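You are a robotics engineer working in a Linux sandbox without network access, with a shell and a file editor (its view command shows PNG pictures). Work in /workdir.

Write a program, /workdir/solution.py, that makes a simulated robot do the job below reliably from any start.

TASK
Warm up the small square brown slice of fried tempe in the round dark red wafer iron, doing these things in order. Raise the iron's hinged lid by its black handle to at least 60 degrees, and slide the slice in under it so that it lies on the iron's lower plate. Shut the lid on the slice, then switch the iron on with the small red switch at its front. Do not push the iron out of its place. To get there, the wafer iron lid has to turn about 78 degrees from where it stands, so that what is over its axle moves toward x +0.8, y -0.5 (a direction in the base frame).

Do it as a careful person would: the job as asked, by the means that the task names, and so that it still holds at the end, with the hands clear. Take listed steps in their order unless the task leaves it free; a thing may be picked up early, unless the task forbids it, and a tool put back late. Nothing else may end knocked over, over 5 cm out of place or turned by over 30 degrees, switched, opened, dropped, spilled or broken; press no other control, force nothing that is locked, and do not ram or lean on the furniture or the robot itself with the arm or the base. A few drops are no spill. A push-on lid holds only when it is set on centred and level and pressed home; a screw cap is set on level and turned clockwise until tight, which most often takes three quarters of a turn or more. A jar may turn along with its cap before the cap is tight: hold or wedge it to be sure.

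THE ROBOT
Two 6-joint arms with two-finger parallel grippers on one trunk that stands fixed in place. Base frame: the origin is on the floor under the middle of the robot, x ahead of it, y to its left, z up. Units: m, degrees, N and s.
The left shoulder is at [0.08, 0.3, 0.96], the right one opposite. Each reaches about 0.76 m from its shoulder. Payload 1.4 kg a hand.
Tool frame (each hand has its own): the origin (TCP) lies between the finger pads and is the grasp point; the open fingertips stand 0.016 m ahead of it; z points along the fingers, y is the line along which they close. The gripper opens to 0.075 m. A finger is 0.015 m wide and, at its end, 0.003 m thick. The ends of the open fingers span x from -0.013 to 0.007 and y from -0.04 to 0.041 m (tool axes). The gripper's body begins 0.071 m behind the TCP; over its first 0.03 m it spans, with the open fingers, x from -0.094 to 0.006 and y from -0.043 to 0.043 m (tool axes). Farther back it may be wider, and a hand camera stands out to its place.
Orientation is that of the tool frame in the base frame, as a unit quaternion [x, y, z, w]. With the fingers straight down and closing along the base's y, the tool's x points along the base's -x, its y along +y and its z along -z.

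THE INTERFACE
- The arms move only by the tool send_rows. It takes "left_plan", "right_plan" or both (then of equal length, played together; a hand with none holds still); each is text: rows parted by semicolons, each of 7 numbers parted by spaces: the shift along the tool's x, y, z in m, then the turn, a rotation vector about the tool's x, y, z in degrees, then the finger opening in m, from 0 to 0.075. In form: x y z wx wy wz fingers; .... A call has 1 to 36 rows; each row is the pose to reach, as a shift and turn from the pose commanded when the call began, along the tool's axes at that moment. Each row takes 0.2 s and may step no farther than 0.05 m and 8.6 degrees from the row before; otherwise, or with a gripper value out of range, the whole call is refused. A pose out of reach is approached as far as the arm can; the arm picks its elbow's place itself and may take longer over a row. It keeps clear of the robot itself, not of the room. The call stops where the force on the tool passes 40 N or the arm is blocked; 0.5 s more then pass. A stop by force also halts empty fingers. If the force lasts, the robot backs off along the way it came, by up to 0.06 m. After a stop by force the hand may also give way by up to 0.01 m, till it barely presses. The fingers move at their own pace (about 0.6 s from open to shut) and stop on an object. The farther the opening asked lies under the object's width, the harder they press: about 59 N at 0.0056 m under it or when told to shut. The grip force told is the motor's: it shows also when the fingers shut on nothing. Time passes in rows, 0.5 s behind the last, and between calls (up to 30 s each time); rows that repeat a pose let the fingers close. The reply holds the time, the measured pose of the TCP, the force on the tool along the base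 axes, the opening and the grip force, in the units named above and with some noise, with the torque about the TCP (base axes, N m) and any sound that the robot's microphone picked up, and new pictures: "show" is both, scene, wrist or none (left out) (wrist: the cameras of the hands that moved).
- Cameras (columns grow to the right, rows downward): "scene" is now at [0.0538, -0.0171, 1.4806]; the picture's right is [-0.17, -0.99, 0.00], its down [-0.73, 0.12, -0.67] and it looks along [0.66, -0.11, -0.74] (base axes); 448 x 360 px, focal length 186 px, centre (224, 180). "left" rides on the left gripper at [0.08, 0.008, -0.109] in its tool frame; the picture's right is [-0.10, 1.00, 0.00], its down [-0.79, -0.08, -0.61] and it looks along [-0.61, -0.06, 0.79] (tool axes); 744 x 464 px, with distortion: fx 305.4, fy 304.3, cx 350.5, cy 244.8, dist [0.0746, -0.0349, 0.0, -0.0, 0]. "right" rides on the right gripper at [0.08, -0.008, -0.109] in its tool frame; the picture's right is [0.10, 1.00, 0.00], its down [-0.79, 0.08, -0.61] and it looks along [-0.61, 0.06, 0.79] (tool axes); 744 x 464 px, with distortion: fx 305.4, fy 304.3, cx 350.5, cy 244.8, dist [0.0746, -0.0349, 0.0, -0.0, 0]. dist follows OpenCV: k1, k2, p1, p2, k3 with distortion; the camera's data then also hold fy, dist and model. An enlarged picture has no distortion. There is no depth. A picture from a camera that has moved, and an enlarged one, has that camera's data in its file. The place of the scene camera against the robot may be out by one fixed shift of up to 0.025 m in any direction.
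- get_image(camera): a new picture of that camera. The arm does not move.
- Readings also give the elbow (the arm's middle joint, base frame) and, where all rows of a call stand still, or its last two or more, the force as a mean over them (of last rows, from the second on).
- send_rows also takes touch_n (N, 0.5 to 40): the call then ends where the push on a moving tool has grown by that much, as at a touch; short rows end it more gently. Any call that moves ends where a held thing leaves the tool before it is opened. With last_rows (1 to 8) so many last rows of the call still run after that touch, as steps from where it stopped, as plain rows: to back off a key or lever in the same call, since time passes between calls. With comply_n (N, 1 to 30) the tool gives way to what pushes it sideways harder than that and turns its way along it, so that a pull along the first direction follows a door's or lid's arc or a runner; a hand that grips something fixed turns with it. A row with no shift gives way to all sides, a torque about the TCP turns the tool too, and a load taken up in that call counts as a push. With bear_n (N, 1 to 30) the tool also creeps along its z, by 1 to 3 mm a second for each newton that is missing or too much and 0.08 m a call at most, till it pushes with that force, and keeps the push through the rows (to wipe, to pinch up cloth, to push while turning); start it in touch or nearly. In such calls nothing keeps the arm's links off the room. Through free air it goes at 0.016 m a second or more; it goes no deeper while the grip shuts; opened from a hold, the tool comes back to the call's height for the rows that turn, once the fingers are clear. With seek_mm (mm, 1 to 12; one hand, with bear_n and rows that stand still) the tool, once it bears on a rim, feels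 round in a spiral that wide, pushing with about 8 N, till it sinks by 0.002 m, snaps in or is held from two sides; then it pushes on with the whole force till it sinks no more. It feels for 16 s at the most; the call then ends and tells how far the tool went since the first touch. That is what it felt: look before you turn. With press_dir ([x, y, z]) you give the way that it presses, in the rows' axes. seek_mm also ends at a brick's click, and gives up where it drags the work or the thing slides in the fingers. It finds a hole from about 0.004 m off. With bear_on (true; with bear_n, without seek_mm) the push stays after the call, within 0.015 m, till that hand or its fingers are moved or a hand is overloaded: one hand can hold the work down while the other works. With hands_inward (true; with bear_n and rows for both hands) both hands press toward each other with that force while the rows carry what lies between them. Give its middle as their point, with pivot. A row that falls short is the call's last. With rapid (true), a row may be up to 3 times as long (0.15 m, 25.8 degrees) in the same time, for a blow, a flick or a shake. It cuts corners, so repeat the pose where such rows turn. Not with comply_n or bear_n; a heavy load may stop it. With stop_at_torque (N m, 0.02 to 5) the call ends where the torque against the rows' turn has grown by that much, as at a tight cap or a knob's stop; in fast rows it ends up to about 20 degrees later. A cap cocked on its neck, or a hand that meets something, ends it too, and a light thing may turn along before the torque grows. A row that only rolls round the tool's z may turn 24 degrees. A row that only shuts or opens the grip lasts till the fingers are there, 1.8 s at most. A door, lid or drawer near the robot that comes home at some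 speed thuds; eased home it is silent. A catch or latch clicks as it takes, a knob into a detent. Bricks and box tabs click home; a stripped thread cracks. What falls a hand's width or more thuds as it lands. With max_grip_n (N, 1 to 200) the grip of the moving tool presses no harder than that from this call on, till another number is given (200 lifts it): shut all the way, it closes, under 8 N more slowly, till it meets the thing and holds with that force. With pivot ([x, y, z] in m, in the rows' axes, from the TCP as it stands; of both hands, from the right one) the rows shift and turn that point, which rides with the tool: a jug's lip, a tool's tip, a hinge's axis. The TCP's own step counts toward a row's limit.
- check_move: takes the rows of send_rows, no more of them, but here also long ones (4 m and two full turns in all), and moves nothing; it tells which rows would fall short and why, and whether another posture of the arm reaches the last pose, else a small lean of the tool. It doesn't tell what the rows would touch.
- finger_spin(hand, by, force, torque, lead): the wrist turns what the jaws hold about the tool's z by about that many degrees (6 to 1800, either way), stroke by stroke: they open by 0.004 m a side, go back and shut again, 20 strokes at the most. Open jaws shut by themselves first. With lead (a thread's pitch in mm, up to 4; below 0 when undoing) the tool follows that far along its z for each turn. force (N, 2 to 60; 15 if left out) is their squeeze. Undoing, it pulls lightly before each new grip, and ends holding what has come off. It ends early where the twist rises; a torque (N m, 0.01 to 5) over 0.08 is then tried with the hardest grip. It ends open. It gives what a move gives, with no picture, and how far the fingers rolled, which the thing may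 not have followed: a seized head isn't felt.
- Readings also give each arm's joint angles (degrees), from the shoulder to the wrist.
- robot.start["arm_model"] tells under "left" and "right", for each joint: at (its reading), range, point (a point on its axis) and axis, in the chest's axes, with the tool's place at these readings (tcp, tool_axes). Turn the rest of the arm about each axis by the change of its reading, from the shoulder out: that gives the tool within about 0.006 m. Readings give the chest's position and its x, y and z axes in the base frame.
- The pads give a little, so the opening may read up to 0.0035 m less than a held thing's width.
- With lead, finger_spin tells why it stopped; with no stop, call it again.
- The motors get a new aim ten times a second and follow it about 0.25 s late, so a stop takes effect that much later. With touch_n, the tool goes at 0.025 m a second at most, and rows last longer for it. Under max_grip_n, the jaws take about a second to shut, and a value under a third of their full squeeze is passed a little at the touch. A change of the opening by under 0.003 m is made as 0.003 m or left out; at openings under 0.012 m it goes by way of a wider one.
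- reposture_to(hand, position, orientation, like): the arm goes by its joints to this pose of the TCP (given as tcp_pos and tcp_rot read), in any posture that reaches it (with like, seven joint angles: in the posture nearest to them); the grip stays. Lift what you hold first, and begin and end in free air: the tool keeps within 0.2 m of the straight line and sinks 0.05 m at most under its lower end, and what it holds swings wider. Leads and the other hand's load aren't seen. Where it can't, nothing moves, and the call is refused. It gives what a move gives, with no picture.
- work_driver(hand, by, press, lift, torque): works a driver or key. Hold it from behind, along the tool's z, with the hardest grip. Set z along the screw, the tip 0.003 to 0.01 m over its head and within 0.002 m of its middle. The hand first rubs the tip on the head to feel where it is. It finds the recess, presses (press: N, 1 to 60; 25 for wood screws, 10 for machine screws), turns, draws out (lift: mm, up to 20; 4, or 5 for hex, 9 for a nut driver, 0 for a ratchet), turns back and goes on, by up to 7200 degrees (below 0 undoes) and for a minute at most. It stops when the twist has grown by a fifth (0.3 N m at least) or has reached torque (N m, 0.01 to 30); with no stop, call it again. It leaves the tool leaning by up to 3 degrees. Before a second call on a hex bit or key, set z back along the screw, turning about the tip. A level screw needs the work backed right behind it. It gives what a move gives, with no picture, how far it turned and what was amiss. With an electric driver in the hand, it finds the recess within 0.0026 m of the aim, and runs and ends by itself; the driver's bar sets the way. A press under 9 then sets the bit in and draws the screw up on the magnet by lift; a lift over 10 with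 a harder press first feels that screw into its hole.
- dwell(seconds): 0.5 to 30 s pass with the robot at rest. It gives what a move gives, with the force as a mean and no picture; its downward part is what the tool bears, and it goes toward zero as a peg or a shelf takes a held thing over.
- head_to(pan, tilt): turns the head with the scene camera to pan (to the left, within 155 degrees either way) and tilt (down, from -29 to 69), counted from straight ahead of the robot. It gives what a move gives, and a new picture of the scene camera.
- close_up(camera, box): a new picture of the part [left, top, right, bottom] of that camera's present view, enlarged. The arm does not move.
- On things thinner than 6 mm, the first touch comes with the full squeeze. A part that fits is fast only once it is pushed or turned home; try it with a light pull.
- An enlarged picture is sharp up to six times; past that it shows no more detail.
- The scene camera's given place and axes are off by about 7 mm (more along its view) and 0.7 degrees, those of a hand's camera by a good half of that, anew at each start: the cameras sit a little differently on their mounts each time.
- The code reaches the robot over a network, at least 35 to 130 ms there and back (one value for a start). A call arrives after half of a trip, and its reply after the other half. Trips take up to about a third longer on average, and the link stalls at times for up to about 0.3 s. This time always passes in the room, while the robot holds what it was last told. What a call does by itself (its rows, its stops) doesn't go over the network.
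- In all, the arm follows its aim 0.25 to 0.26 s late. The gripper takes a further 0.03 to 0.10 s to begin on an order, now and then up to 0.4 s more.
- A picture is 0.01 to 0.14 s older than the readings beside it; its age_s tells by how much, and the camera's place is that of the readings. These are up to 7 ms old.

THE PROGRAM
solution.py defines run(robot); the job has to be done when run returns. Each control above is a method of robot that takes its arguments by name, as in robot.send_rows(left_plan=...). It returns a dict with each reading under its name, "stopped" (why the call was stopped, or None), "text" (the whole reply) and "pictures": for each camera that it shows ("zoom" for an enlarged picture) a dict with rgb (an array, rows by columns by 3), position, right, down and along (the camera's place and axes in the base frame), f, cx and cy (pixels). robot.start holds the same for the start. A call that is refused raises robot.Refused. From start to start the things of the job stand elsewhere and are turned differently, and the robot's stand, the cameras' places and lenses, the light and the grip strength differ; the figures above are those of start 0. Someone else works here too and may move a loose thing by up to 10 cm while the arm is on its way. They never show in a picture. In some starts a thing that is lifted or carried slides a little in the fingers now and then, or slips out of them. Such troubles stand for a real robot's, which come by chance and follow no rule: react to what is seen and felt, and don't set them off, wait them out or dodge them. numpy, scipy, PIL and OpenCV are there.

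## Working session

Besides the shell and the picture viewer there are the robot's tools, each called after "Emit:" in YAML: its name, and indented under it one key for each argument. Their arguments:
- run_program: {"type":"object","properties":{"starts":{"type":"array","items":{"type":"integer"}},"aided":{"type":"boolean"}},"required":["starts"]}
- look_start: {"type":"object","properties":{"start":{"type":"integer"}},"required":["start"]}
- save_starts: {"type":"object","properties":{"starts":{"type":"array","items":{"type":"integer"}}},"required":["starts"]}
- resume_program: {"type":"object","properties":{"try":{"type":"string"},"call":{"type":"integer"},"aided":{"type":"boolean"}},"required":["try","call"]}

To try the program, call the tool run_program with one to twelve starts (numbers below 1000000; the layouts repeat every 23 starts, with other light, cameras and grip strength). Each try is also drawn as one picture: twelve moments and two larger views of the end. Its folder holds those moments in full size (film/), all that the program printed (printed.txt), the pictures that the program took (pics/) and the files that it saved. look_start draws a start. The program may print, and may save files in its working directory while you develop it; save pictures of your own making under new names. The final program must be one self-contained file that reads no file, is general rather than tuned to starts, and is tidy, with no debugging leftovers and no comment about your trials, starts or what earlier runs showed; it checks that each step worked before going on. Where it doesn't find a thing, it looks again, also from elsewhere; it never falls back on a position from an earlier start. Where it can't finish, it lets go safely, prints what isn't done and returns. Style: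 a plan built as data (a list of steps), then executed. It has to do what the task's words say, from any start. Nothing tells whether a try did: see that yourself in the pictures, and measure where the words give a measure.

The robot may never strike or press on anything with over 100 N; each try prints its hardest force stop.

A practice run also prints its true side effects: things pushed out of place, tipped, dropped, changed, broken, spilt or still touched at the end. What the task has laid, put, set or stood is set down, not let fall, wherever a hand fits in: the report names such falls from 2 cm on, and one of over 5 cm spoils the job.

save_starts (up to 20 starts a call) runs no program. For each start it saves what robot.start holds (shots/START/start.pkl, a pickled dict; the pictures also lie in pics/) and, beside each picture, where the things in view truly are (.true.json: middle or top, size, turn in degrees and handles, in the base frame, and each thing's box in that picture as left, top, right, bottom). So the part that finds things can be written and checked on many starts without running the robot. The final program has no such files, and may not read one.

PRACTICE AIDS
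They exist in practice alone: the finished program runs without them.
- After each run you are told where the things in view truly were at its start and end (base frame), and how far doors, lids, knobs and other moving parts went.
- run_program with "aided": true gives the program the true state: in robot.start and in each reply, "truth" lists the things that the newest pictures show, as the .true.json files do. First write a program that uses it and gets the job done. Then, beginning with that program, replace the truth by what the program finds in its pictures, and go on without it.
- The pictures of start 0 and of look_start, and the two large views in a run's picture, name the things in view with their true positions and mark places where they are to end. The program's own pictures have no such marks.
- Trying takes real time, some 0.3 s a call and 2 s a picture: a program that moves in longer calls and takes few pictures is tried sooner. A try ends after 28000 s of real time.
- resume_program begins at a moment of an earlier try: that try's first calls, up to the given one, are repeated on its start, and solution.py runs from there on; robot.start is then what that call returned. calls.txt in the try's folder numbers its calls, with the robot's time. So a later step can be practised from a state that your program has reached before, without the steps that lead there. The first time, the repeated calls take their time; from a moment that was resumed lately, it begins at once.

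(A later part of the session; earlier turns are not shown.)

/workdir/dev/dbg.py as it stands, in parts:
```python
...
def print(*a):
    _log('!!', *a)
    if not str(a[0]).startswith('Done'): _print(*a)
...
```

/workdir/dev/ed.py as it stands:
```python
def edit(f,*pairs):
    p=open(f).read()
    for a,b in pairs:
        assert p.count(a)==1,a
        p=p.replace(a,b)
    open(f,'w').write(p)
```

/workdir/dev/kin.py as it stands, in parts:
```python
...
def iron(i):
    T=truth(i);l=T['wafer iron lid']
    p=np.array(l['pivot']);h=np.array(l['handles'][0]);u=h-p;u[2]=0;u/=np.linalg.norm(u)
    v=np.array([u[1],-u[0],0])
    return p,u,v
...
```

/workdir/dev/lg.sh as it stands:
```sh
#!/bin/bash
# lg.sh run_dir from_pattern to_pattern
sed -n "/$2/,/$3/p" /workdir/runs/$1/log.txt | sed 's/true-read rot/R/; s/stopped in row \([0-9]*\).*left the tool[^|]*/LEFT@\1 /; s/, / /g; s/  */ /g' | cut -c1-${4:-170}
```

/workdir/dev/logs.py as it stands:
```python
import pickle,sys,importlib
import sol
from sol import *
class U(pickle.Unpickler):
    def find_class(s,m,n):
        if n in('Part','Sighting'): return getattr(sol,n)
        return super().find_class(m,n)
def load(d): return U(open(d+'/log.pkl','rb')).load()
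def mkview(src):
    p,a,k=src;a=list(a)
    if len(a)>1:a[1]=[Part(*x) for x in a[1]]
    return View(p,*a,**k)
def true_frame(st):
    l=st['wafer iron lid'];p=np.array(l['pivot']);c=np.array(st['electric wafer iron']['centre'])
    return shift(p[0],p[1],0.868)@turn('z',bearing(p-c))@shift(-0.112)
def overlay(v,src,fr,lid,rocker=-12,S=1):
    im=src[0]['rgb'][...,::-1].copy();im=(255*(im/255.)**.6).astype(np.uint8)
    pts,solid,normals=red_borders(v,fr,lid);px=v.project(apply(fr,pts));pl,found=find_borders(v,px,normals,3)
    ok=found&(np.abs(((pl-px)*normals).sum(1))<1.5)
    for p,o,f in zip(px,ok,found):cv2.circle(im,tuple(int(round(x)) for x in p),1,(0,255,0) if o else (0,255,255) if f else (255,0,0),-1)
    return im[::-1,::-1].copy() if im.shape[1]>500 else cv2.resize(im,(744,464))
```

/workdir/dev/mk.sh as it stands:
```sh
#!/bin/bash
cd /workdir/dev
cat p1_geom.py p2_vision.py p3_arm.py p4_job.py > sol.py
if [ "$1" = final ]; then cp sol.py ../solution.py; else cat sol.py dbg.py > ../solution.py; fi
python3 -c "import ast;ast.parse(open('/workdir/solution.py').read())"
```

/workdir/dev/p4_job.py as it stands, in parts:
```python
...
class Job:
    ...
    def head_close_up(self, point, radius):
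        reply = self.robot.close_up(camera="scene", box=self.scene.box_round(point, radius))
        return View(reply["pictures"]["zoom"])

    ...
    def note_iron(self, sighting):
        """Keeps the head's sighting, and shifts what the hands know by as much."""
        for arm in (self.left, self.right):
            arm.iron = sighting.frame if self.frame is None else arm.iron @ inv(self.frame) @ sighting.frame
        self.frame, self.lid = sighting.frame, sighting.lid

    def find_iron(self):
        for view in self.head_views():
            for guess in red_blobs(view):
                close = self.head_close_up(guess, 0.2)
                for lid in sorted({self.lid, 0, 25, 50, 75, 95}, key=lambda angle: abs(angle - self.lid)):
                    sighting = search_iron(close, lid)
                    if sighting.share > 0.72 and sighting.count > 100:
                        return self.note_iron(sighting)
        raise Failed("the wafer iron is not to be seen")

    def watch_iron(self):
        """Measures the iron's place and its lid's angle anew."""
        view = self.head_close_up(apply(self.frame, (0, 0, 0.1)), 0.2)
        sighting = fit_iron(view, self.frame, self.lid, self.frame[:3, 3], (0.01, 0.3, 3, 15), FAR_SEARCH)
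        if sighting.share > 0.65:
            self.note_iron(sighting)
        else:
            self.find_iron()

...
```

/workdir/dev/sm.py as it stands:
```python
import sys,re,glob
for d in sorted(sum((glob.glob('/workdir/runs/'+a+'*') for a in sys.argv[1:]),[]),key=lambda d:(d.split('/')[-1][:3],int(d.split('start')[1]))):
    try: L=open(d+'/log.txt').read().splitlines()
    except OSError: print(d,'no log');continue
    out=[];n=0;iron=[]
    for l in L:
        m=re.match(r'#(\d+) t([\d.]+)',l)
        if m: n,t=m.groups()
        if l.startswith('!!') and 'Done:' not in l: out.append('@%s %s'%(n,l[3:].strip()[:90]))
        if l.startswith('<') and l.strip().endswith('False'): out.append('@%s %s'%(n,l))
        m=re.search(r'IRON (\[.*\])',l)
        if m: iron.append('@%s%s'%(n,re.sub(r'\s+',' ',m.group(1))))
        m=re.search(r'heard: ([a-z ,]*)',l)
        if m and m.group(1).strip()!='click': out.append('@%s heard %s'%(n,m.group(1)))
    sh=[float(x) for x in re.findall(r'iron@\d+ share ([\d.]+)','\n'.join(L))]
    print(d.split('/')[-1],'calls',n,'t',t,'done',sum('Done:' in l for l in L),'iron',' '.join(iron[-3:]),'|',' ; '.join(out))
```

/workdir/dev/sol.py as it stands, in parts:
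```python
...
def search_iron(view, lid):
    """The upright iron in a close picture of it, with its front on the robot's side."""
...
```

```bash
cd /workdir/dev && ./lg.sh 025_start1001 'get the hands' 'lay the slice' 200
```

```text
!! Done: get the hands ready.
 slice@12 [-75.1 139.8 6. ] -> (array([-72.2 142. 1. ]) 101 0.71 0.0) 
 slice@12 [-82.9 133.9 17. ] -> (array([-83.9 133. 16.6]) 117 2.33 1.0) 
 slice@12 [151.3 383.3 6. ] -> None 
 slice@12 [139.4 373. 17. ] -> None 
< find_slice 
#13 t99.6 l n11 [0.5072 0.0159 1.0067] F [-6.0 3.6 -2.5] o 0.0751 0.1 q [31 31 65 43 83 -8] 
 iron@14 share 0.58 n 219 lid 45.3 tcp [-167.7 159.5 140.1] moved [-10. -1.7 7.2] 
 iron@14 share 0.58 n 218 lid 45.3 tcp [-167.9 159.5 139.9] moved [21.9 41.7 11.3] 
 iron@14 share 0.58 n 220 lid 45.4 tcp [-167.5 159.6 140.1] moved [-29.5 -16. 11.5] 
#15 t102.0 l n4 [0.4858 0.0336 1.0384] F [0.9 -0.1 -0.5] o 0.0751 0.1 q [30 26 66 48 82 -8] 
 iron@16 share 0.58 n 239 lid 44.6 tcp [-195.1 158.8 171.4] moved [-4.5 2.9 10.8] 
 iron@16 share 0.58 n 239 lid 44.6 tcp [-195.3 158.6 171.3] moved [21.2 43.6 10.3] 
 iron@16 share 0.59 n 240 lid 44.6 tcp [-195. 158.9 171.6] moved [-30.9 -23.2 10.6] 
#17 t104.4 l n4 [0.4837 0.0366 1.0447] F [2.2 -2.0 0.1] o 0.0751 0.0 q [ 26 29 60 54 68 -12] 
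 iron@18 share 0.62 n 245 lid 45.3 tcp [-195.9 159.9 178.5] moved [-5.1 2. 7.1] 
 iron@18 share 0.61 n 240 lid 45.2 tcp [-196.2 159.7 178.5] moved [19.1 37.3 7.1] 
 iron@18 share 0.62 n 243 lid 45.3 tcp [-195.6 160. 178.7] moved [-35.1 -28.7 7.2] 
#19 t107.1 l n6 [0.4845 0.0365 1.0387] F [4.6 -2.2 2.6] o 0.0751 0.1 q [34 25 68 47 96 -5] 
 iron@20 share 0.59 n 235 lid 44.7 tcp [-197.2 162.5 172.7] moved [-5.1 2.1 10.4] 
 iron@20 share 0.59 n 235 lid 44.7 tcp [-197.2 162.4 172.7] moved [21.2 42.6 10.7] 
 iron@20 share 0.59 n 234 lid 44.7 tcp [-197. 162.6 172.7] moved [-35.8 -28.7 10.4] 
!! the left hand does not see the iron
#21 t109.2 l n3 [0.4845 0.0365 1.0386] F [4.5 -3.4 3.0] o 0.0751 0.0 q [34 25 68 47 96 -5] 
#22 t110.8 l n4 [0.4438 0.055 1.0874] F [4.7 -1.6 1.6] o 0.0751 0.0 q [36 17 67 56 97 -4] 
#23 t113.5 l n10 [0.3581 0.3001 1.0573] F [2.7 -1.7 2.8] o 0.0751 0.0 q [ 0 -23 114 45 90 0] 
 iron@24 share 0.65 n 321 lid 51.0 tcp [-0.2 -0. 0.2] moved [-0.2 -0. 0.2] 
 iron@26 share 0.62 n 328 lid 37.6 tcp [ 15.4 3.3 -15.3] moved [ 15.4 3.3 -15.3] 
 iron@26 share 0.68 n 319 lid 49.0 tcp [ 15.5 3.3 -15.4] moved [ 15.5 3.3 -15.4] 
 iron@26 share 0.48 n 241 lid 48.6 tcp [ 15.3 -0.3 -14.7] moved [ 15.3 -0.3 -14.7] 
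 iron@26 share 0.68 n 320 lid 49.0 tcp [ 15.4 3.3 -15.3] moved [ 15.4 3.3 -15.3] 
 iron@26 share 0.50 n 216 lid 54.7 tcp [ 13.7 6.5 -14.2] moved [ 13.7 6.5 -14.2] 
 iron@26 share 0.68 n 320 lid 48.9 tcp [ 15.5 3.3 -15.3] moved [ 15.5 3.3 -15.3] 
 iron@26 share 0.62 n 286 lid 28.6 tcp [ 15.3 3.3 -16.1] moved [ 15.3 3.3 -16.1] 
 iron@26 share 0.43 n 207 lid 27.9 tcp [ 15. -1. -15.] moved [ 15. -1. -15.] 
 iron@26 share 0.59 n 254 lid 20.4 tcp [ 15.3 3.1 -16.3] moved [ 15.3 3.1 -16.3] 
 iron@26 share 0.94 n 430 lid 75.9 tcp [ 14.9 2.6 -14. ] moved [ 14.9 2.6 -14. ] 
 iron@26 share 0.50 n 209 lid 66.4 tcp [ 13.8 6.7 -14.5] moved [ 13.8 6.7 -14.5] 
 iron@26 share 0.94 n 430 lid 75.9 tcp [ 14.9 2.6 -14. ] moved [ 14.9 2.6 -14. ] 
< find_iron 
 slice@28 [-76.4 138.4 6. ] -> (array([-72.5 141.4 -0.1]) 100 0.68 0.0) 
 slice@28 [-84.2 132.6 17. ] -> (array([-85. 132. 16.6]) 117 2.32 1.0) 
 slice@28 [148.3 381. 6. ] -> None 
 slice@28 [136.4 370.8 17. ] -> None 
< find_slice 
#29 t121.6 l n12 [0.5071 0.0138 1.0089] F [-1.4 0.5 0.3] o 0.0751 0.1 q [31 32 63 45 84 -8] 
 iron@30 share 0.80 n 242 lid 75.4 tcp [-168.9 158.4 140.4] moved [-8.6 2.8 6.3] 
 iron@30 share 0.80 n 243 lid 75.4 tcp [-169. 158.2 140.3] moved [20.6 47.2 5.3] 
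 iron@30 share 0.80 n 244 lid 75.4 tcp [-168.9 158.5 140.5] moved [-36.7 -23.5 11.5] 
 slice@30 [-76.3 137.6 6. ] -> (array([-69.7 138.6 0.7]) 104 0.36 0.0) 
 slice@30 [-91. 140.2 17. ] -> (array([-51.3 135.3 -14.2]) 88 2.37 1.0) 
< sight_slice Lying(middle=array([-0.1 0.1 0. ]) yaw=np.float64(103.52875294959559) misfit=np.float64(0.3628354854023262) on_edge=False)
< choose_grasp (np.float64(16.18555862226122) np.float64(46.0) 0.065)
#31 t124.5 l n7 [0.5154 -0.0415 0.9433] F [-3.4 3.4 0.6] o 0.0651 0.1 q [ 39 39 69 30 101 16] 
 slice@32 [-76.3 137.6 6. ] -> (array([-70.3 142.4 5.3]) 101 0.57 0.0) 
#33 t126.2 l n5 [0.5464 -0.0527 0.9095] F [-4.8 3.3 -1.0] o 0.0651 0.1 q [ 38 48 60 29 101 16] 
 slice@34 [-70.3 142.4 5.3] -> None 
#35 t128.6 l n8 [0.5698 -0.0564 0.887] F [-6.6 5.0 0.8] o 0.0651 0.0 q [ 37 55 53 29 100 15] 
 slice@36 [-70.3 142.4 5.3] -> None 
#37 t130.1 l n4 [0.5699 -0.0564 0.8862] F [-5.3 3.4 1.2] o 0.0651 0.0 q [ 37 55 53 29 100 15] 
 slice@38 [-70.3 142.4 5.3] -> None 
< home_in 
#39 t133.4 l n3 [0.5736 -0.0577 0.8863] F [-0.1 -0.1 0.9] o 0.0321 3.1 q [ 36 56 51 29 100 15] 
#40 t134.6 l n3 [0.5736 -0.0577 0.8863] F [1.0 -0.1 1.9] o 0.0321 3.4 q [ 36 56 51 29 100 15] 
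#41 t136.0 l n4 [0.5723 -0.0568 0.8991] F [-5.0 4.0 -1.5] o 0.0321 4.1 q [ 36 56 48 33 100 15] 
< pick_slice 
#42 t138.3 l n4 [0.5624 -0.0539 0.9594] F [-3.9 3.4 -5.4] o 0.0321 3.7 q [ 37 57 33 48 100 15] 
#43 t140.4 l n7 [0.5512 -0.0314 0.9654] F [3.0 -2.4 0.0] o 0.0321 3.6 q [30 36 76 14 76 -6] 
 iron@44 share 0.69 n 219 lid 77.7 tcp [-108.8 146.4 95.7] moved [-3.1 -1.8 -0.5] 
 iron@44 share 0.69 n 219 lid 77.7 tcp [-108.8 146.4 95.7] moved [-3.1 -1.8 -0.5] 
#45 t144.3 l n10 [0.509 -0.1778 0.9744] F [-11.1 10.8 -3.5] o 0.0321 4.1 q [46 52 47 25 88 3] 
 iron@46 share 0.78 n 123 lid 75.3 tcp [-55.7 6.8 100.4] moved [ 0.5 3.5 -3. ] 
#47 t146.8 l n3 [0.5189 -0.1903 0.9624] F [-5.6 8.1 -2.0] o 0.0321 4.2 q [46 61 33 31 89 3] 
#48 t148.1 l n4 [0.5236 -0.1912 0.9489] F [-1.1 1.7 0.8] o 0.0321 4.3 q [46 62 34 29 89 3] 
< set_down 
#49 t149.5 l n3 [0.5238 -0.1917 0.9442] F [1.4 -2.8 0.7] o 0.054 0.1 q [46 62 35 28 89 3] 
#50 t151.5 l n7 [0.4861 -0.1549 0.9794] F [5.1 -4.5 2.4] o 0.054 0.1 q [46 43 60 22 89 3] 
 iron@51 share 0.83 n 167 lid 75.0 tcp [-87.1 11.7 106. ] moved [ 0.4 -0.3 0.5] 
 slice@51 [-24.6 4.5 63. ] -> (array([-23.9 -0.7 60.8]) 82 0.4 0.0) 
< place_slice 
#52 t153.2 l n4 [0.4477 -0.1138 1.0225] F [6.0 -6.3 3.0] o 0.054 0.0 q [46 28 75 22 89 3] 
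#53 t156.8 l n15 [0.3561 0.2976 1.0574] F [1.3 -1.1 -0.4] o 0.054 0.1 q [ 0 -24 114 45 90 1] 
< load_slice 
< slice_is_on_plate True
!! Done: lay the slice on the plate.
```

```bash
cd /workdir/dev && cat > t13.py <<'EOF'
from logs import *
import glob
np.set_printoptions(precision=2,suppress=True,linewidth=200)
A={'first':[], 'open':[], 'shut':[]}
for d in sorted(glob.glob('/workdir/runs/01[3-9]*')+glob.glob('/workdir/runs/022*')):
    try: L,F=load(d)
    except Exception: continue
    first=[r[2] for name,n,src,a,k,r,st in F if name=='fit_iron' and n==2]
    if first: A['first'].append(max(first[:3]))
    for name,n,src,a,k,r,st in F:
        if name=='fit_iron' and a[3]==(0.01,0.3,3,15): A['open' if a[1]>30 else 'shut'].append(r[2])
for k,v in A.items(): print(k,len(v),np.sort(v)[:10],np.median(v))
EOF
python3 t13.py
```

```text
first 42 [0.84 0.84 0.84 0.89 0.89 0.9  0.91 0.91 0.91 0.91] 0.9233449477351916
open 70 [0.87 0.87 0.87 0.88 0.88 0.89 0.89 0.89 0.89 0.89] 0.9349114963294989
shut 96 [0.78 0.78 0.81 0.82 0.83 0.84 0.84 0.85 0.85 0.85] 0.9320339374490999
```

```bash
cd /workdir/dev && python3 - <<'EOF'
from ed import edit
edit('p4_job.py',
('''                close = self.head_close_up(guess, 0.2)
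                for lid in sorted({self.lid, 0, 25, 50, 75, 95}, key=lambda angle: abs(angle - self.lid)):
                    sighting = search_iron(close, lid)
                    if sighting.share > 0.72 and sighting.count > 100:
                        return self.note_iron(sighting)
''','''                close, sightings = self.head_close_up(guess, 0.2), []
                for lid in sorted({self.lid, 0, 25, 50, 75, 95}, key=lambda angle: abs(angle - self.lid)):
                    sightings.append(search_iron(close, lid))
                    if sightings[-1].share > 0.82:
                        break
                best = max(sightings, key=lambda sighting: sighting.share)
                if best.share > 0.68 and best.count > 100:
                    return self.note_iron(best)
'''),
("        if sighting.share > 0.65:\n            self.note_iron(sighting)","        if sighting.share > 0.76:\n            self.note_iron(sighting)"))
EOF
./mk.sh; cat sab.py sab.sh
```

```text
# ---- development only: stands in for mishaps, to exercise the recovery paths
_MODES = MODES
_send0 = Arm._send
def _send_sab(s, rows, **o):
    st = _STATE
    if 'rng' not in st:
        st['rng'] = np.random.default_rng(int(abs(sum(s.robot.start['left_ft_force']) + sum(s.robot.start['left_tcp_pos']) * 7) * 1e5))
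        st['drop'] = st['rng'].uniform(*DROP); st['way'] = 0; st['lid'] = st['rng'].uniform(0.08, 0.6); st['rway'] = 0
    key = 'way' if s.side == 'left' else 'rway'; lim = 'drop' if s.side == 'left' else 'lid'
    if s.least_gap and lim in _MODES and st[lim] is not None:
        prev = s.command
        for i, r in enumerate(rows):
            st[key] += distance(prev, r); prev = r
            if st[key] > st[lim]:
                print('sabotage', lim, round(st[lim], 3)); st[lim] = None
                _send0(s, rows[:i + 1], **o)
                if s.side == 'right': return 'made-up stop'
                s.opening = 0.05; _send0(s, [s.command] * 2); s.opening = 0.0; _send0(s, [s.command] * 6)
                return 'the held thing left the tool'
    return _send0(s, rows, **o)
Arm._send = _send_sab
if 'switch' in _MODES:
    _hi = Job.home_in
    def _hi2(s, arm, target, see, tol, grounded=False, **k):
        if not grounded and 'sw' not in _STATE:
            _STATE['sw'] = 1; raise Failed('sabotage switch')
        return _hi(s, arm, target, see, tol, grounded, **k)
    Job.home_in = _hi2
#!/bin/bash
cd /workdir/dev; ./mk.sh; sed "s/= MODES/= '$1'/; s/(\*DROP)/(${2:-0.03,0.36})/" sab.py >> ../solution.py
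```

```bash
cd /workdir/dev && cat >> sab.py <<'EOF'
if 'blind' in _MODES:
    _fs = find_slices
    def find_slices(view, *a):
        r = _fs(view, *a)
        if view.size[0] > 700:
            _STATE['bl'] = _STATE.get('bl', 0) + 1
            if _STATE['bl'] < 3: print('sabotage blind', [(l.middle * 1000, round(l.misfit, 2)) for l in r]); return []
        return r
EOF
./sab.sh "blind"
```

```text
(no output)
```

Emit:
run_program:
  starts: [1001,1003,119]
  aided: true

```text
start 1001: the program ran to its end; ended at 167 s after 106 calls; force stops 0; side effects: none; picture: runs/026_start1001/film.png
truly, at the start (base frame, m): wafer iron lid middle [0.547, -0.211, 0.952], turned to -0.0 degrees (shut 0.0, open 100.0); fried tempe slice middle [0.551, -0.014, 0.874], turned -7.0 degrees; wafer iron switch middle [0.456, -0.12, 0.897], turned to -12.0 degrees (shut -12.0, open 12.0); sauce bowl middle [0.585, 0.296, 0.897], turned -96.0 degrees; enamel milk cup middle [0.578, 0.419, 0.906], turned -96.0 degrees; electric wafer iron middle [0.551, -0.214, 0.901], turned -126.0 degrees; batter jug middle [0.49, -0.498, 0.918], turned -156.0 degrees; mould top drawer middle [0.69, 0.541, 0.646], slid to 0.0 (shut 0.0, open 0.384)
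truly, at the end (base frame, m): wafer iron lid middle [0.548, -0.211, 0.952], turned to 0.2 degrees (shut 0.0, open 100.0); fried tempe slice middle [0.531, -0.192, 0.93], turned -46.0 degrees; wafer iron switch middle [0.456, -0.12, 0.899], turned to 12.0 degrees (shut -12.0, open 12.0); electric wafer iron middle [0.551, -0.214, 0.901], turned -126.0 degrees; batter jug middle [0.49, -0.498, 0.918], turned -156.0 degrees; sauce bowl middle [0.585, 0.296, 0.897], turned -96.0 degrees
truly, parts that move: wafer iron lid turns from 0 (shut) to 100 (open) degrees: -0 at the start, -0 to 74.7 on the way, 0.2 at the end; wafer iron switch turns from -12 (shut) to 12 (open) degrees: -12 at the start, -12 to 12 on the way, 12 at the end; mould top drawer slides from 0 (shut) to 384 (open) mm: 0 at the start, 0 to 0 on the way, 0 at the end; peanut mill crank turns from 0 (shut) to 360 (open) degrees: 0 at the start, 0 to 0 on the way, 0 at the end
sabotage blind [(array([-113.2,  163.2,    6. ]), np.float64(0.69))]
sabotage blind [(array([-116.8,  161.6,    6. ]), np.float64(0.43)), (array([-128.5,  158.8,   17. ]), np.float64(1.86))]
  the left hand lost its hold

start 1003: the program ran to its end; ended at 134 s after 90 calls; force stops 0; side effects: none; picture: runs/026_start1003/film.png
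truly, at the start (base frame, m): wafer iron lid middle [0.559, -0.039, 0.952], turned to -0.0 degrees (shut 0.0, open 100.0); fried tempe slice middle [0.551, 0.162, 0.874], turned 1.0 degrees; wafer iron switch middle [0.459, 0.044, 0.897], turned to -12.0 degrees (shut -12.0, open 12.0); sauce bowl middle [0.547, 0.47, 0.897], turned -91.0 degrees; batter jug middle [0.53, -0.329, 0.918], turned -151.0 degrees; enamel milk cup middle [0.528, 0.592, 0.906], turned -91.0 degrees; electric wafer iron middle [0.563, -0.041, 0.901], turned -121.0 degrees; peanut mill crank middle [0.784, 0.207, 0.989], turned to 0.0 degrees (shut 0.0, open 360.0); utensil top drawer middle [0.619, -0.526, 0.678], slid to 0.0 (shut 0.0, open 0.384); blender speed dial middle [0.613, -0.621, 0.953], turned to 0.0 degrees (shut 0.0, open 120.0); tray cupboard left door middle [0.444, 0.3, 0.442], turned to 0.0 degrees (shut 0.0, open 110.0)
truly, at the end (base frame, m): wafer iron lid middle [0.559, -0.038, 0.952], turned to 0.1 degrees (shut 0.0, open 100.0); fried tempe slice middle [0.55, -0.032, 0.93], turned -35.0 degrees; wafer iron switch middle [0.459, 0.045, 0.899], turned to 11.9 degrees (shut -12.0, open 12.0); batter jug middle [0.53, -0.329, 0.918], turned -151.0 degrees; sauce bowl middle [0.547, 0.47, 0.897], turned -91.0 degrees; electric wafer iron middle [0.563, -0.04, 0.901], turned -121.0 degrees; blender speed dial middle [0.613, -0.621, 0.953], turned to 0.0 degrees (shut 0.0, open 120.0); peanut mill crank middle [0.784, 0.207, 0.989], turned to 0.0 degrees (shut 0.0, open 360.0)
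truly, parts that move: wafer iron lid turns from 0 (shut) to 100 (open) degrees: -0 at the start, -0 to 74.7 on the way, 0.1 at the end; wafer iron switch turns from -12 (shut) to 12 (open) degrees: -12 at the start, -12 to 11.9 on the way, 11.9 at the end; peanut mill crank turns from 0 (shut) to 360 (open) degrees: 0 at the start, 0 to 0 on the way, 0 at the end; utensil top drawer slides from 0 (shut) to 384 (open) mm: 0 at the start, 0 to 0 on the way, 0 at the end; blender speed dial turns from 0 (shut) to 120 (open) degrees: 0 at the start, 0 to 0 on the way, 0 at the end; tray cupboard left door turns from 0 (shut) to 110 (open) degrees: 0 at the start, 0 to 0 on the way, 0 at the end
sabotage blind [(array([-111.,  170.,    6.]), np.float64(0.52))]
sabotage blind [(array([-111.7,  169. ,    6. ]), np.float64(0.54)), (array([-122.2,  163.9,   17. ]), np.float64(0.89))]

start 119: the program ran to its end; ended at 128 s after 84 calls; force stops 0; side effects: none; picture: runs/026_start119/film.png
truly, at the start (base frame, m): wafer iron lid middle [0.549, -0.057, 0.952], turned to -0.0 degrees (shut 0.0, open 100.0); fried tempe slice middle [0.535, 0.158, 0.874], turned 90.0 degrees; wafer iron switch middle [0.457, 0.035, 0.897], turned to -12.0 degrees (shut -12.0, open 12.0); batter jug middle [0.49, -0.343, 0.918], turned -156.0 degrees; sauce bowl middle [0.589, 0.45, 0.897], turned -96.0 degrees; enamel milk cup middle [0.583, 0.573, 0.906], turned -96.0 degrees; electric wafer iron middle [0.553, -0.06, 0.901], turned -126.0 degrees; utensil top drawer middle [0.558, -0.548, 0.678], slid to 0.0 (shut 0.0, open 0.384); blender speed dial middle [0.543, -0.642, 0.953], turned to 0.0 degrees (shut 0.0, open 120.0); peanut mill crank middle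 [0.798, 0.163, 0.989], turned to 0.0 degrees (shut 0.0, open 360.0); tray cupboard left door middle [0.469, 0.292, 0.442], turned to 0.0 degrees (shut 0.0, open 110.0)
truly, at the end (base frame, m): wafer iron lid middle [0.548, -0.056, 0.952], turned to 0.0 degrees (shut 0.0, open 100.0); wafer iron switch middle [0.458, 0.037, 0.899], turned to 12.0 degrees (shut -12.0, open 12.0); batter jug middle [0.49, -0.343, 0.918], turned -156.0 degrees; sauce bowl middle [0.589, 0.45, 0.897], turned -96.0 degrees; electric wafer iron middle [0.552, -0.059, 0.901], turned -127.0 degrees; enamel milk cup middle [0.583, 0.573, 0.906], turned -96.0 degrees; blender speed dial middle [0.543, -0.642, 0.953], turned to 0.0 degrees (shut 0.0, open 120.0); electric wafer iron cord middle [0.795, -0.258, 0.964]
truly, parts that move: wafer iron lid turns from 0 (shut) to 100 (open) degrees: -0 at the start, -0 to 77.9 on the way, 0 at the end; wafer iron switch turns from -12 (shut) to 12 (open) degrees: -12 at the start, -12 to 12 on the way, 12 at the end; utensil top drawer slides from 0 (shut) to 384 (open) mm: 0 at the start, 0 to 0 on the way, 0 at the end; blender speed dial turns from 0 (shut) to 120 (open) degrees: 0 at the start, 0 to 0 on the way, 0 at the end; peanut mill crank turns from 0 (shut) to 360 (open) degrees: 0 at the start, 0 to 0 on the way, 0 at the end; tray cupboard left door turns from 0 (shut) to 110 (open) degrees: 0 at the start, 0 to 0 on the way, 0 at the end
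sabotage blind [(array([-140.3,  167.6,    6. ]), np.float64(0.59)), (array([-155.5,  163.7,   17. ]), np.float64(2.22))]
sabotage blind [(array([-142.5,  164.8,    6. ]), np.float64(0.59)), (array([-152.6,  159. ,   17. ]), np.float64(0.77))]
```

```bash
cd /workdir/dev && ./lg.sh 026_start1001 '< sight_slice' 'lay the slice' 220 | grep -v 'iron@' | head -70; python3 sm.py 026
```

```text
< sight_slice Lying(middle=array([-0.1 0.2 0. ]) yaw=np.float64(29.899053252655587) misfit=np.float64(0.3823174673075941) on_edge=False)
< choose_grasp (np.float64(29.300542161968725) np.float64(46.0) 0.065)
#30 t47.7 l n10 [0.505 -0.0056 0.9446] F [1.3 -1.7 1.5] o 0.0651 0.0 q [ 39 34 76 30 110 26] |lid 74.7 sw -12.0 sl [0.551 -0.014 0.874]
 slice@31 [-116.7 161.6 6. ] -> (array([-111.5 161.7 7.5]) 29 0.43 0.0) err [ 4.6 -0.4 1.5] yaw -0
#32 t49.5 l n5 [0.532 -0.0117 0.9119] F [-5.2 3.6 -0.7] o 0.0651 0.0 q [ 37 41 71 28 110 25] |lid 74.7 sw -12.0 sl [0.551 -0.014 0.874]
 slice@33 [-111.5 161.7 7.5] -> (array([-109.5 164.3 6.4]) 30 0.5 0.0) err [6.7 2.1 0.4] yaw 1
#34 t51.8 l n8 [0.5532 -0.0146 0.8867] F [-2.9 1.3 -0.2] o 0.0651 0.0 q [ 36 47 67 26 109 24] |lid 74.7 sw -12.0 sl [0.551 -0.014 0.874]
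 slice@35 [-109.5 164.3 6.4] -> (array([-109.8 163.8 6.7]) 30 0.42 0.0) err [6.3 1.7 0.7] yaw 1
< home_in 
#36 t55.5 l n3 [0.5551 -0.0158 0.8873] F [-4.4 2.0 0.4] o 0.0297 3.1 q [ 36 48 66 26 109 24] |lid 74.7 sw -12.0 sl [0.551 -0.016 0.874]
#37 t56.7 l n3 [0.5551 -0.0158 0.8873] F [-3.7 3.0 -0.5] o 0.0297 2.7 q [ 36 48 66 26 109 24] |lid 74.7 sw -12.0 sl [0.551 -0.016 0.874]
#38 t58.1 l n4 [0.5535 -0.0145 0.8972] F [-3.9 2.3 -2.6] o 0.0297 3.3 q [ 36 48 64 30 109 24] |lid 74.7 sw -12.0 sl [0.549 -0.015 0.884]
< pick_slice 
#39 t61.6 l n4 [0.5526 -0.0141 0.9762] F [0.0 0.0 -0.1] o 0.007 0.0 q [ 36 49 44 49 109 24] LEFT@4 |lid 74.7 sw -12.0 sl [0.549 -0.015 0.874]
#40 t62.8 l n3 [0.553 -0.0145 0.9808] F [1.6 -2.3 1.3] o 0.0 0.1 q [ 36 49 42 50 109 24] |lid 74.7 sw -12.0 sl [0.549 -0.015 0.874]
#41 t64.0 l n3 [0.553 -0.0145 0.9808] F [1.8 -2.4 1.7] o 0.0 0.2 q [ 36 49 42 50 109 24] |lid 74.7 sw -12.0 sl [0.549 -0.015 0.874]
!! the left hand lost its hold
#42 t65.4 l n3 [0.5528 -0.0146 0.9807] F [0.6 0.2 1.0] o 0.0219 0.1 q [ 36 49 42 50 109 24] |lid 74.7 sw -12.0 sl [0.549 -0.015 0.874]
#43 t66.8 l n4 [0.5084 -0.0095 1.0239] F [10.4 -7.4 4.7] o 0.0219 0.0 q [ 39 39 49 54 110 26] |lid 74.7 sw -12.0 sl [0.549 -0.015 0.874]
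#44 t69.8 l n12 [0.3638 0.2994 1.0622] F [2.5 -0.4 1.4] o 0.0219 0.0 q [ 0 -23 113 44 91 1] |lid 74.7 sw -12.0 sl [0.549 -0.015 0.874]
 slice@47 [-119.8 158. 6. ] -> (array([-113.7 162.6 -2.8]) 27 0.78 0.0) err [ 3.4 2.4 -8.8] yaw 0
 slice@47 [-126.7 151.9 17. ] -> (array([-126.5 151. 16.6]) 127 2.29 1.0) err [-9.4 -9.1 10.6] yaw -80
 slice@47 [145.7 382.1 6. ] -> None 
 slice@47 [134. 371.9 17. ] -> None 
< find_slice 
#48 t74.2 l n11 [0.48 0.0484 0.9968] F [-4.5 2.1 -1.4] o 0.0219 0.0 q [29 22 81 38 82 -6] |lid 74.7 sw -12.0 sl [0.549 -0.015 0.874]
 slice@49 [-115.4 159.6 6. ] -> (array([-114. 158.8 2.8]) 28 0.51 0.0) err [ 3.2 -1.4 -3.2] yaw 1
 slice@49 [-131.9 161.5 17. ] -> None 
< sight_slice Lying(middle=array([-0.1 0.2 0. ]) yaw=np.float64(27.516929968161396) misfit=np.float64(0.5113973998287371) on_edge=False)
< choose_grasp (np.float64(28.80170571412809) np.float64(46.0) 0.065)
#50 t77.0 l n7 [0.5042 -0.0097 0.9476] F [-3.1 4.2 -1.1] o 0.0648 0.1 q [ 39 34 75 31 110 26] |lid 74.7 sw -12.0 sl [0.549 -0.015 0.874]
 slice@51 [-115.4 159.6 6. ] -> (array([-115.3 162. 6.1]) 27 0.44 0.0) err [1.8 1.9 0.1] yaw -0
#52 t78.7 l n5 [0.5291 -0.0112 0.9129] F [-4.8 4.6 -0.2] o 0.0648 0.1 q [ 38 41 72 28 110 25] |lid 74.7 sw -12.0 sl [0.549 -0.015 0.874]
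 slice@53 [-115.3 162. 6.1] -> (array([-114.7 163.8 5.8]) 27 0.45 0.0) err [ 2.4 3.6 -0.2] yaw 1
#54 t81.0 l n8 [0.5491 -0.0158 0.8866] F [-5.0 4.5 -1.3] o 0.0648 0.0 q [ 36 47 67 26 109 24] |lid 74.7 sw -12.0 sl [0.549 -0.015 0.874]
 slice@55 [-114.7 163.8 5.8] -> (array([-114.5 163.8 5.9]) 26 0.48 0.0) err [ 2.7 3.6 -0.1] yaw -1
< home_in 
#56 t84.4 l n3 [0.5508 -0.0167 0.8868] F [-3.7 2.9 -0.4] o 0.0289 4.5 q [ 36 47 67 26 109 24] |lid 74.7 sw -12.0 sl [0.548 -0.017 0.874]
#57 t85.6 l n3 [0.5508 -0.0167 0.8868] F [-3.6 2.7 -0.6] o 0.0289 4.3 q [ 36 47 67 26 109 24] |lid 74.7 sw -12.0 sl [0.548 -0.017 0.874]
#58 t87.0 l n4 [0.5502 -0.0165 0.8986] F [-3.8 2.7 -2.0] o 0.0289 4.3 q [ 36 47 64 30 109 24] |lid 74.7 sw -12.0 sl [0.548 -0.017 0.885]
< pick_slice 
#59 t89.8 l n4 [0.5509 -0.0174 0.9833] F [-6.2 5.3 -2.8] o 0.0278 6.2 q [ 36 48 43 50 109 24] |lid 74.7 sw -12.0 sl [0.549 -0.018 0.97]
#60 t92.0 l n8 [0.5297 -0.0243 0.9699] F [4.9 -3.7 0.7] o 0.0278 6.8 q [31 31 82 13 77 -6] |lid 74.7 sw -12.0 sl [0.53 -0.027 0.955]
#62 t96.1 l n10 [0.5157 -0.1725 0.9797] F [1.9 -1.3 2.1] o 0.0278 6.5 q [46 52 46 25 88 3] |lid 74.7 sw -12.0 sl [0.519 -0.173 0.963]
#64 t98.6 l n3 [0.5274 -0.1878 0.9683] F [-6.8 7.8 -3.0] o 0.0278 6.5 q [46 62 28 33 89 3] |lid 74.7 sw -12.0 sl [0.531 -0.189 0.952]
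#65 t100.7 l n5 [0.528 -0.1923 0.9466] F [7.3 -5.8 1.9] o 0.0254 11.9 q [46 62 35 26 90 3] |lid 74.7 sw -12.0 sl [0.531 -0.192 0.932]
< set_down 
#66 t102.0 l n3 [0.5277 -0.192 0.9461] F [3.4 -3.6 1.1] o 0.0478 0.1 q [46 62 35 26 90 3] |lid 74.7 sw -12.0 sl [0.531 -0.192 0.931]
#67 t104.1 l n7 [0.4924 -0.1525 0.9835] F [5.3 -5.5 1.3] o 0.0478 0.1 q [46 44 58 23 90 3] |lid 74.7 sw -12.0 sl [0.531 -0.192 0.931]
 slice@68 [-24.6 4.3 63. ] -> (array([-13.3 2.7 57.9]) 172 0.66 0.0) err [14.9 -3.4 -5.1] yaw 2
< place_slice 
#69 t105.8 l n4 [0.4527 -0.1118 1.0259] F [6.5 -5.9 3.9] o 0.0478 0.1 q [46 28 74 22 90 3] |lid 74.7 sw -12.0 sl [0.531 -0.192 0.931]
#70 t109.4 l n15 [0.3596 0.3 1.0572] F [1.0 -1.0 -2.4] o 0.0478 0.0 q [ 0 -23 114 45 90 0] |lid 74.7 sw -12.0 sl [0.531 -0.192 0.931]
< load_slice 
< slice_is_on_plate True
!! Done: lay the slice on the plate.
026_start119 calls 83 t 128.1 done 7 iron @19[-1 0 0 0] @56[-1 1 0 -1] | @26 sabotage blind [(array([-140.3,  167.6,    6. ]), np.float64(0.59)), (array([-155.5,  163. ; @28 sabotage blind [(array([-142.5,  164.8,    6. ]), np.float64(0.59)), (array([-152.6,  159.
026_start1001 calls 105 t 166.5 done 7 iron  | @24 sabotage blind [(array([-113.2,  163.2,    6. ]), np.float64(0.69))] ; @26 sabotage blind [(array([-116.8,  161.6,    6. ]), np.float64(0.43)), (array([-128.5,  158. ; @39 heard thud   ; @41 the left hand lost its hold
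026_start1003 calls 89 t 133.5 done 7 iron @19[0 0 0 1] @62[0 0 0 0] @65[0 1 0 0] | @24 sabotage blind [(array([-111.,  170.,    6.]), np.float64(0.52))] ; @26 sabotage blind [(array([-111.7,  169. ,    6. ]), np.float64(0.54)), (array([-122.2,  163.
```

```bash
cd /workdir/dev && cat > ../solution.py <<'EOF'
def run(robot):
    row = "0 0 0 0 0 0 %.4f"
    def go(o, **k):
        r = robot.send_rows(left_plan=";".join([row % o] * 3), **k)
        print(o, k, r["t"], r["left_opening"], r["left_gripper_force"], r["stopped"], r.get("heard"))
        return r["left_opening"]
    for under in (0.0005, 0.001, 0.002, 0.003):
        go(0, max_grip_n=2.7); g = go(0)
        go(g - under); go(g - under, max_grip_n=20)
        go(0.065)
    go(0, max_grip_n=18); go(0)
    go(0.065)
    go(0, max_grip_n=2.7); go(0.065)
    robot.send_rows(left_plan="0 0 -0.03 0 0 0 0.065; 0 0 -0.06 0 0 0 0.065")
EOF
```

```text
(no output)
```

Emit:
resume_program:
  try: "022_start1004"
  call: 31

```text
start 1004: the program ran to its end; ended at 91 s after 26 calls; force stops 0; side effects: fried tempe broken; picture: runs/027_start1004/film.png
truly, at the start (base frame, m): wafer iron lid middle [0.561, -0.086, 0.952], turned to -0.0 degrees (shut 0.0, open 100.0); fried tempe slice middle [0.519, 0.122, 0.874], turned 125.0 degrees; wafer iron switch middle [0.456, -0.009, 0.897], turned to -12.0 degrees (shut -12.0, open 12.0); batter jug middle [0.548, -0.377, 0.918], turned -147.0 degrees; sauce bowl middle [0.519, 0.421, 0.897], turned -87.0 degrees; electric wafer iron middle [0.565, -0.088, 0.901], turned -117.0 degrees; enamel milk cup middle [0.493, 0.542, 0.906], turned -87.0 degrees; utensil top drawer middle [0.648, -0.569, 0.678], slid to 0.0 (shut 0.0, open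 0.384); blender speed dial middle [0.648, -0.664, 0.953], turned to 0.0 degrees (shut 0.0, open 120.0)
truly, at the end (base frame, m): wafer iron lid middle [0.643, -0.128, 1.055], turned to 74.0 degrees (shut 0.0, open 100.0); fried tempe slice middle [0.523, 0.125, 0.874], turned 128.0 degrees; wafer iron top [0.563, -0.087, 0.925], turned -117.0 degrees; wafer iron switch middle [0.455, -0.01, 0.897], turned to -12.0 degrees (shut -12.0, open 12.0); electric wafer iron middle [0.564, -0.088, 0.901], turned -117.0 degrees; sauce bowl middle [0.519, 0.421, 0.897], turned -87.0 degrees; peanut mill crank middle [0.771, 0.172, 0.989], turned to 0.0 degrees (shut 0.0, open 360.0); electric wafer iron cord middle [0.838, -0.244, 0.963]; batter jug middle [0.548, -0.377, 0.918], turned -147.0 degrees; enamel milk cup middle [0.493, 0.542, 0.906], turned -87.0 degrees; electric wafer iron plug middle [1.018, -0.296, 1.108], turned -87.0 degrees
truly, parts that move: wafer iron lid turns from 0 (shut) to 100 (open) degrees: -0 at the start, -0 to 74 on the way, 74 at the end; wafer iron switch turns from -12 (shut) to 12 (open) degrees: -12 at the start, -12 to -12 on the way, -12 at the end; utensil top drawer slides from 0 (shut) to 384 (open) mm: 0 at the start, 0 to 0 on the way, 0 at the end; blender speed dial turns from 0 (shut) to 120 (open) degrees: 0 at the start, 0 to 0 on the way, 0 at the end; peanut mill crank turns from 0 (shut) to 360 (open) degrees: 0 at the start, 0 to 0 on the way, 0 at the end
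0 {'max_grip_n': 2.7} 48.3 0.0285 3.8 None None
0 {} 49.4 0.0285 3.9 None None
0.028 {} 50.6 0.0285 4.2 None None
0.028 {'max_grip_n': 20} 51.7 0.0285 3.9 None None
0.065 {} 53.1 0.0654 0.0 None None
0 {'max_grip_n': 2.7} 56.6 0.03 1.6 None None
0 {} 57.8 0.03 2.2 None None
0.028999999999999998 {} 58.9 0.03 2.4 None None
0.028999999999999998 {'max_grip_n': 20} 60.1 0.0291 2.6 stopped in row 2 (left hand): the held thing left the tool; the commanded pose is now the measured one None
0.065 {} 61.5 0.0651 0.0 None None
0 {'max_grip_n': 2.7} 64.6 0.03 2.1 None None
0 {} 65.7 0.03 2.0 None None
0.027999999999999997 {} 66.9 0.03 2.2 None None
0.027999999999999997 {'max_grip_n': 20} 67.8 0.0279 4.4 stopped in row 3 (left hand): the held thing left the tool; the commanded pose is now the measured one None
0.065 {} 69.2 0.0648 0.0 None None
0 {'max_grip_n': 2.7} 72.5 0.0279 4.5 None None
0 {} 73.7 0.0279 4.6 None None
0.024900000000000002 {} 74.8 0.0279 4.5 None None
0.024900000000000002 {'max_grip_n': 20} 76.0 0.0255 7.1 None None
0.065 {} 77.5 0.0654 0.0 None None
0 {'max_grip_n': 18} 81.7 0.0222 12.9 None None
0 {} 82.8 0.0198 13.6 None None
0.065 {} 84.3 0.0648 0.2 None None
0 {'max_grip_n': 2.7} 88.3 0.0234 2.4 None None
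0.065 {} 89.8 0.0651 0.1 None None
```

```bash
cd /workdir/dev && cat > t14.py <<'EOF'
import glob,re
for d in sorted(glob.glob('/workdir/runs/0*/log.txt')):
    L=open(d).read().splitlines();on=False;seq=[];prev=None
    for l in L:
        m=re.match(r'#(\d+) t[\d.]+ l .* o ([\d.-]+) ([\d.]+) q',l)
        if m:
            prev=(int(m[1]),float(m[2]),float(m[3]),'LEFT' if 'left the tool' in l else '')
            if on: seq.append(prev)
        if l.startswith('< pick_slice'): on=True;seq=[prev]
        if on and (l.startswith('< set_down') or l.startswith('!!')):
            on=False;g=[s[1] for s in seq]
            if max(g)-min(g)>0.0004 or any(s[3] for s in seq): print(d.split('/')[3],seq)
EOF
python3 t14.py
```

```text
012_start12 [(35, 0.0299, 2.9, ''), (36, 0.0299, 2.4, ''), (37, 0.0299, 2.4, ''), (39, 0.0299, 2.2, ''), (41, 0.0299, 2.3, ''), (43, 0.0299, 2.3, ''), (45, 0.0299, 2.5, ''), (47, 0.0299, 2.7, ''), (49, 0.0299, 2.3, ''), (51, 0.0518, 0.0, ''), (52, 0.0518, 0.0, ''), (54, 0.0518, 0.1, ''), (55, 0.0518, 0.0, '')]
012_start19 [(35, 0.0295, 6.2, ''), (36, 0.0295, 5.4, ''), (37, 0.0295, 6.0, ''), (39, 0.0295, 5.6, ''), (41, 0.0295, 6.2, ''), (43, 0.0285, 5.2, ''), (45, 0.0285, 5.9, ''), (47, 0.0285, 5.9, ''), (49, 0.0285, 6.1, '')]
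014_start110 [(36, 0.0309, 4.2, ''), (37, 0.0309, 4.5, ''), (38, 0.0309, 4.5, ''), (40, 0.0309, 4.7, ''), (42, 0.0309, 4.6, ''), (44, 0.0313, 4.9, '')]
016_start121 [(61, 0.0325, 2.5, ''), (62, 0.0325, 2.0, ''), (63, 0.011, 0.0, 'LEFT'), (64, 0.0, 9.9, ''), (65, 0.0, 10.1, '')]
022_start1001 [(34, 0.0284, 5.6, ''), (35, 0.0143, 0.1, 'LEFT'), (36, 0.0, 8.3, ''), (37, 0.0, 9.0, '')]
026_start1001 [(38, 0.0297, 3.3, ''), (39, 0.007, 0.0, 'LEFT'), (40, 0.0, 0.1, ''), (41, 0.0, 0.2, '')]
026_start1001 [(58, 0.0289, 4.3, ''), (59, 0.0278, 6.2, ''), (60, 0.0278, 6.8, ''), (62, 0.0278, 6.5, ''), (64, 0.0278, 6.5, ''), (65, 0.0254, 11.9, '')]
026_start119 [(40, 0.0328, 1.7, ''), (41, 0.0307, 4.1, ''), (42, 0.0307, 4.1, ''), (44, 0.0307, 4.0, ''), (46, 0.0307, 3.9, ''), (47, 0.0307, 4.3, ''), (48, 0.0307, 3.7, '')]
```

```bash
cd /workdir/dev && cat > t15.py <<'EOF'
import glob,re,numpy as np
np.set_printoptions(precision=1,suppress=True,linewidth=200)
A=[]
for d in sorted(glob.glob('/workdir/runs/01[7-9]*/log.txt')+glob.glob('/workdir/runs/02*/log.txt')):
    L=open(d).read().splitlines();on=False;t=0
    for l in L:
        m=re.match(r'#(\d+) t([\d.]+)',l)
        if m: t=float(m[2])
        if l.startswith('< pick_slice'): on=True;seq={};t0=t
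        m=re.match(r'\s+iron@(\d+) share ([\d.]+) n (\d+) .*tcp \[(.*?)\] moved \[(.*?)\]',l)
        if on and m: seq[m[1]]=np.r_[float(m[2])*100,int(m[3]),np.array(m[4].split(),float)[2],np.array(m[5].split(),float),t-t0]
        if on and l.startswith('!!'): on=False
        if on and l.startswith('< set_down'):
            on=False
            if len(seq)==2: A.append(np.r_[np.concatenate(list(seq.values())),t-t0])
A=np.array(A);print(len(A));print(np.percentile(A,(0,10,50,90,100),axis=0))
print(np.percentile(A[:,3:6]+A[:,10:13],(0,10,50,90,100),axis=0))
EOF
python3 t15.py
```

```text
25
[[ 54.  135.   95.7  -7.4  -6.3  -5.5   2.6  68.   92.   89.3  -1.4  -1.1 -10.1   5.7   8.7]
 [ 64.2 166.8 101.1  -3.9  -4.2  -2.3   2.8  74.4 106.4  99.3  -0.8   0.8  -6.3   5.8   9.4]
 [ 69.  207.  108.4  -1.4  -1.    0.3   3.5  79.  121.  103.5   1.    3.1  -4.3   6.8  10.7]
 [ 77.4 223.6 112.6   1.1   1.5   1.9   4.6  85.6 137.2 105.7   3.8   5.   -1.8   7.8  11.4]
 [ 89.  247.  113.8   2.5   3.3   2.6   5.   88.  144.  106.5   6.3   7.9  -1.4   9.1  13.7]]
[[ -4.7  -3.8 -15.6]
 [ -2.8  -2.1  -8. ]
 [ -0.4   2.1  -3.5]
 [  3.4   5.6  -0.4]
 [  4.2   9.2   0.5]]
```

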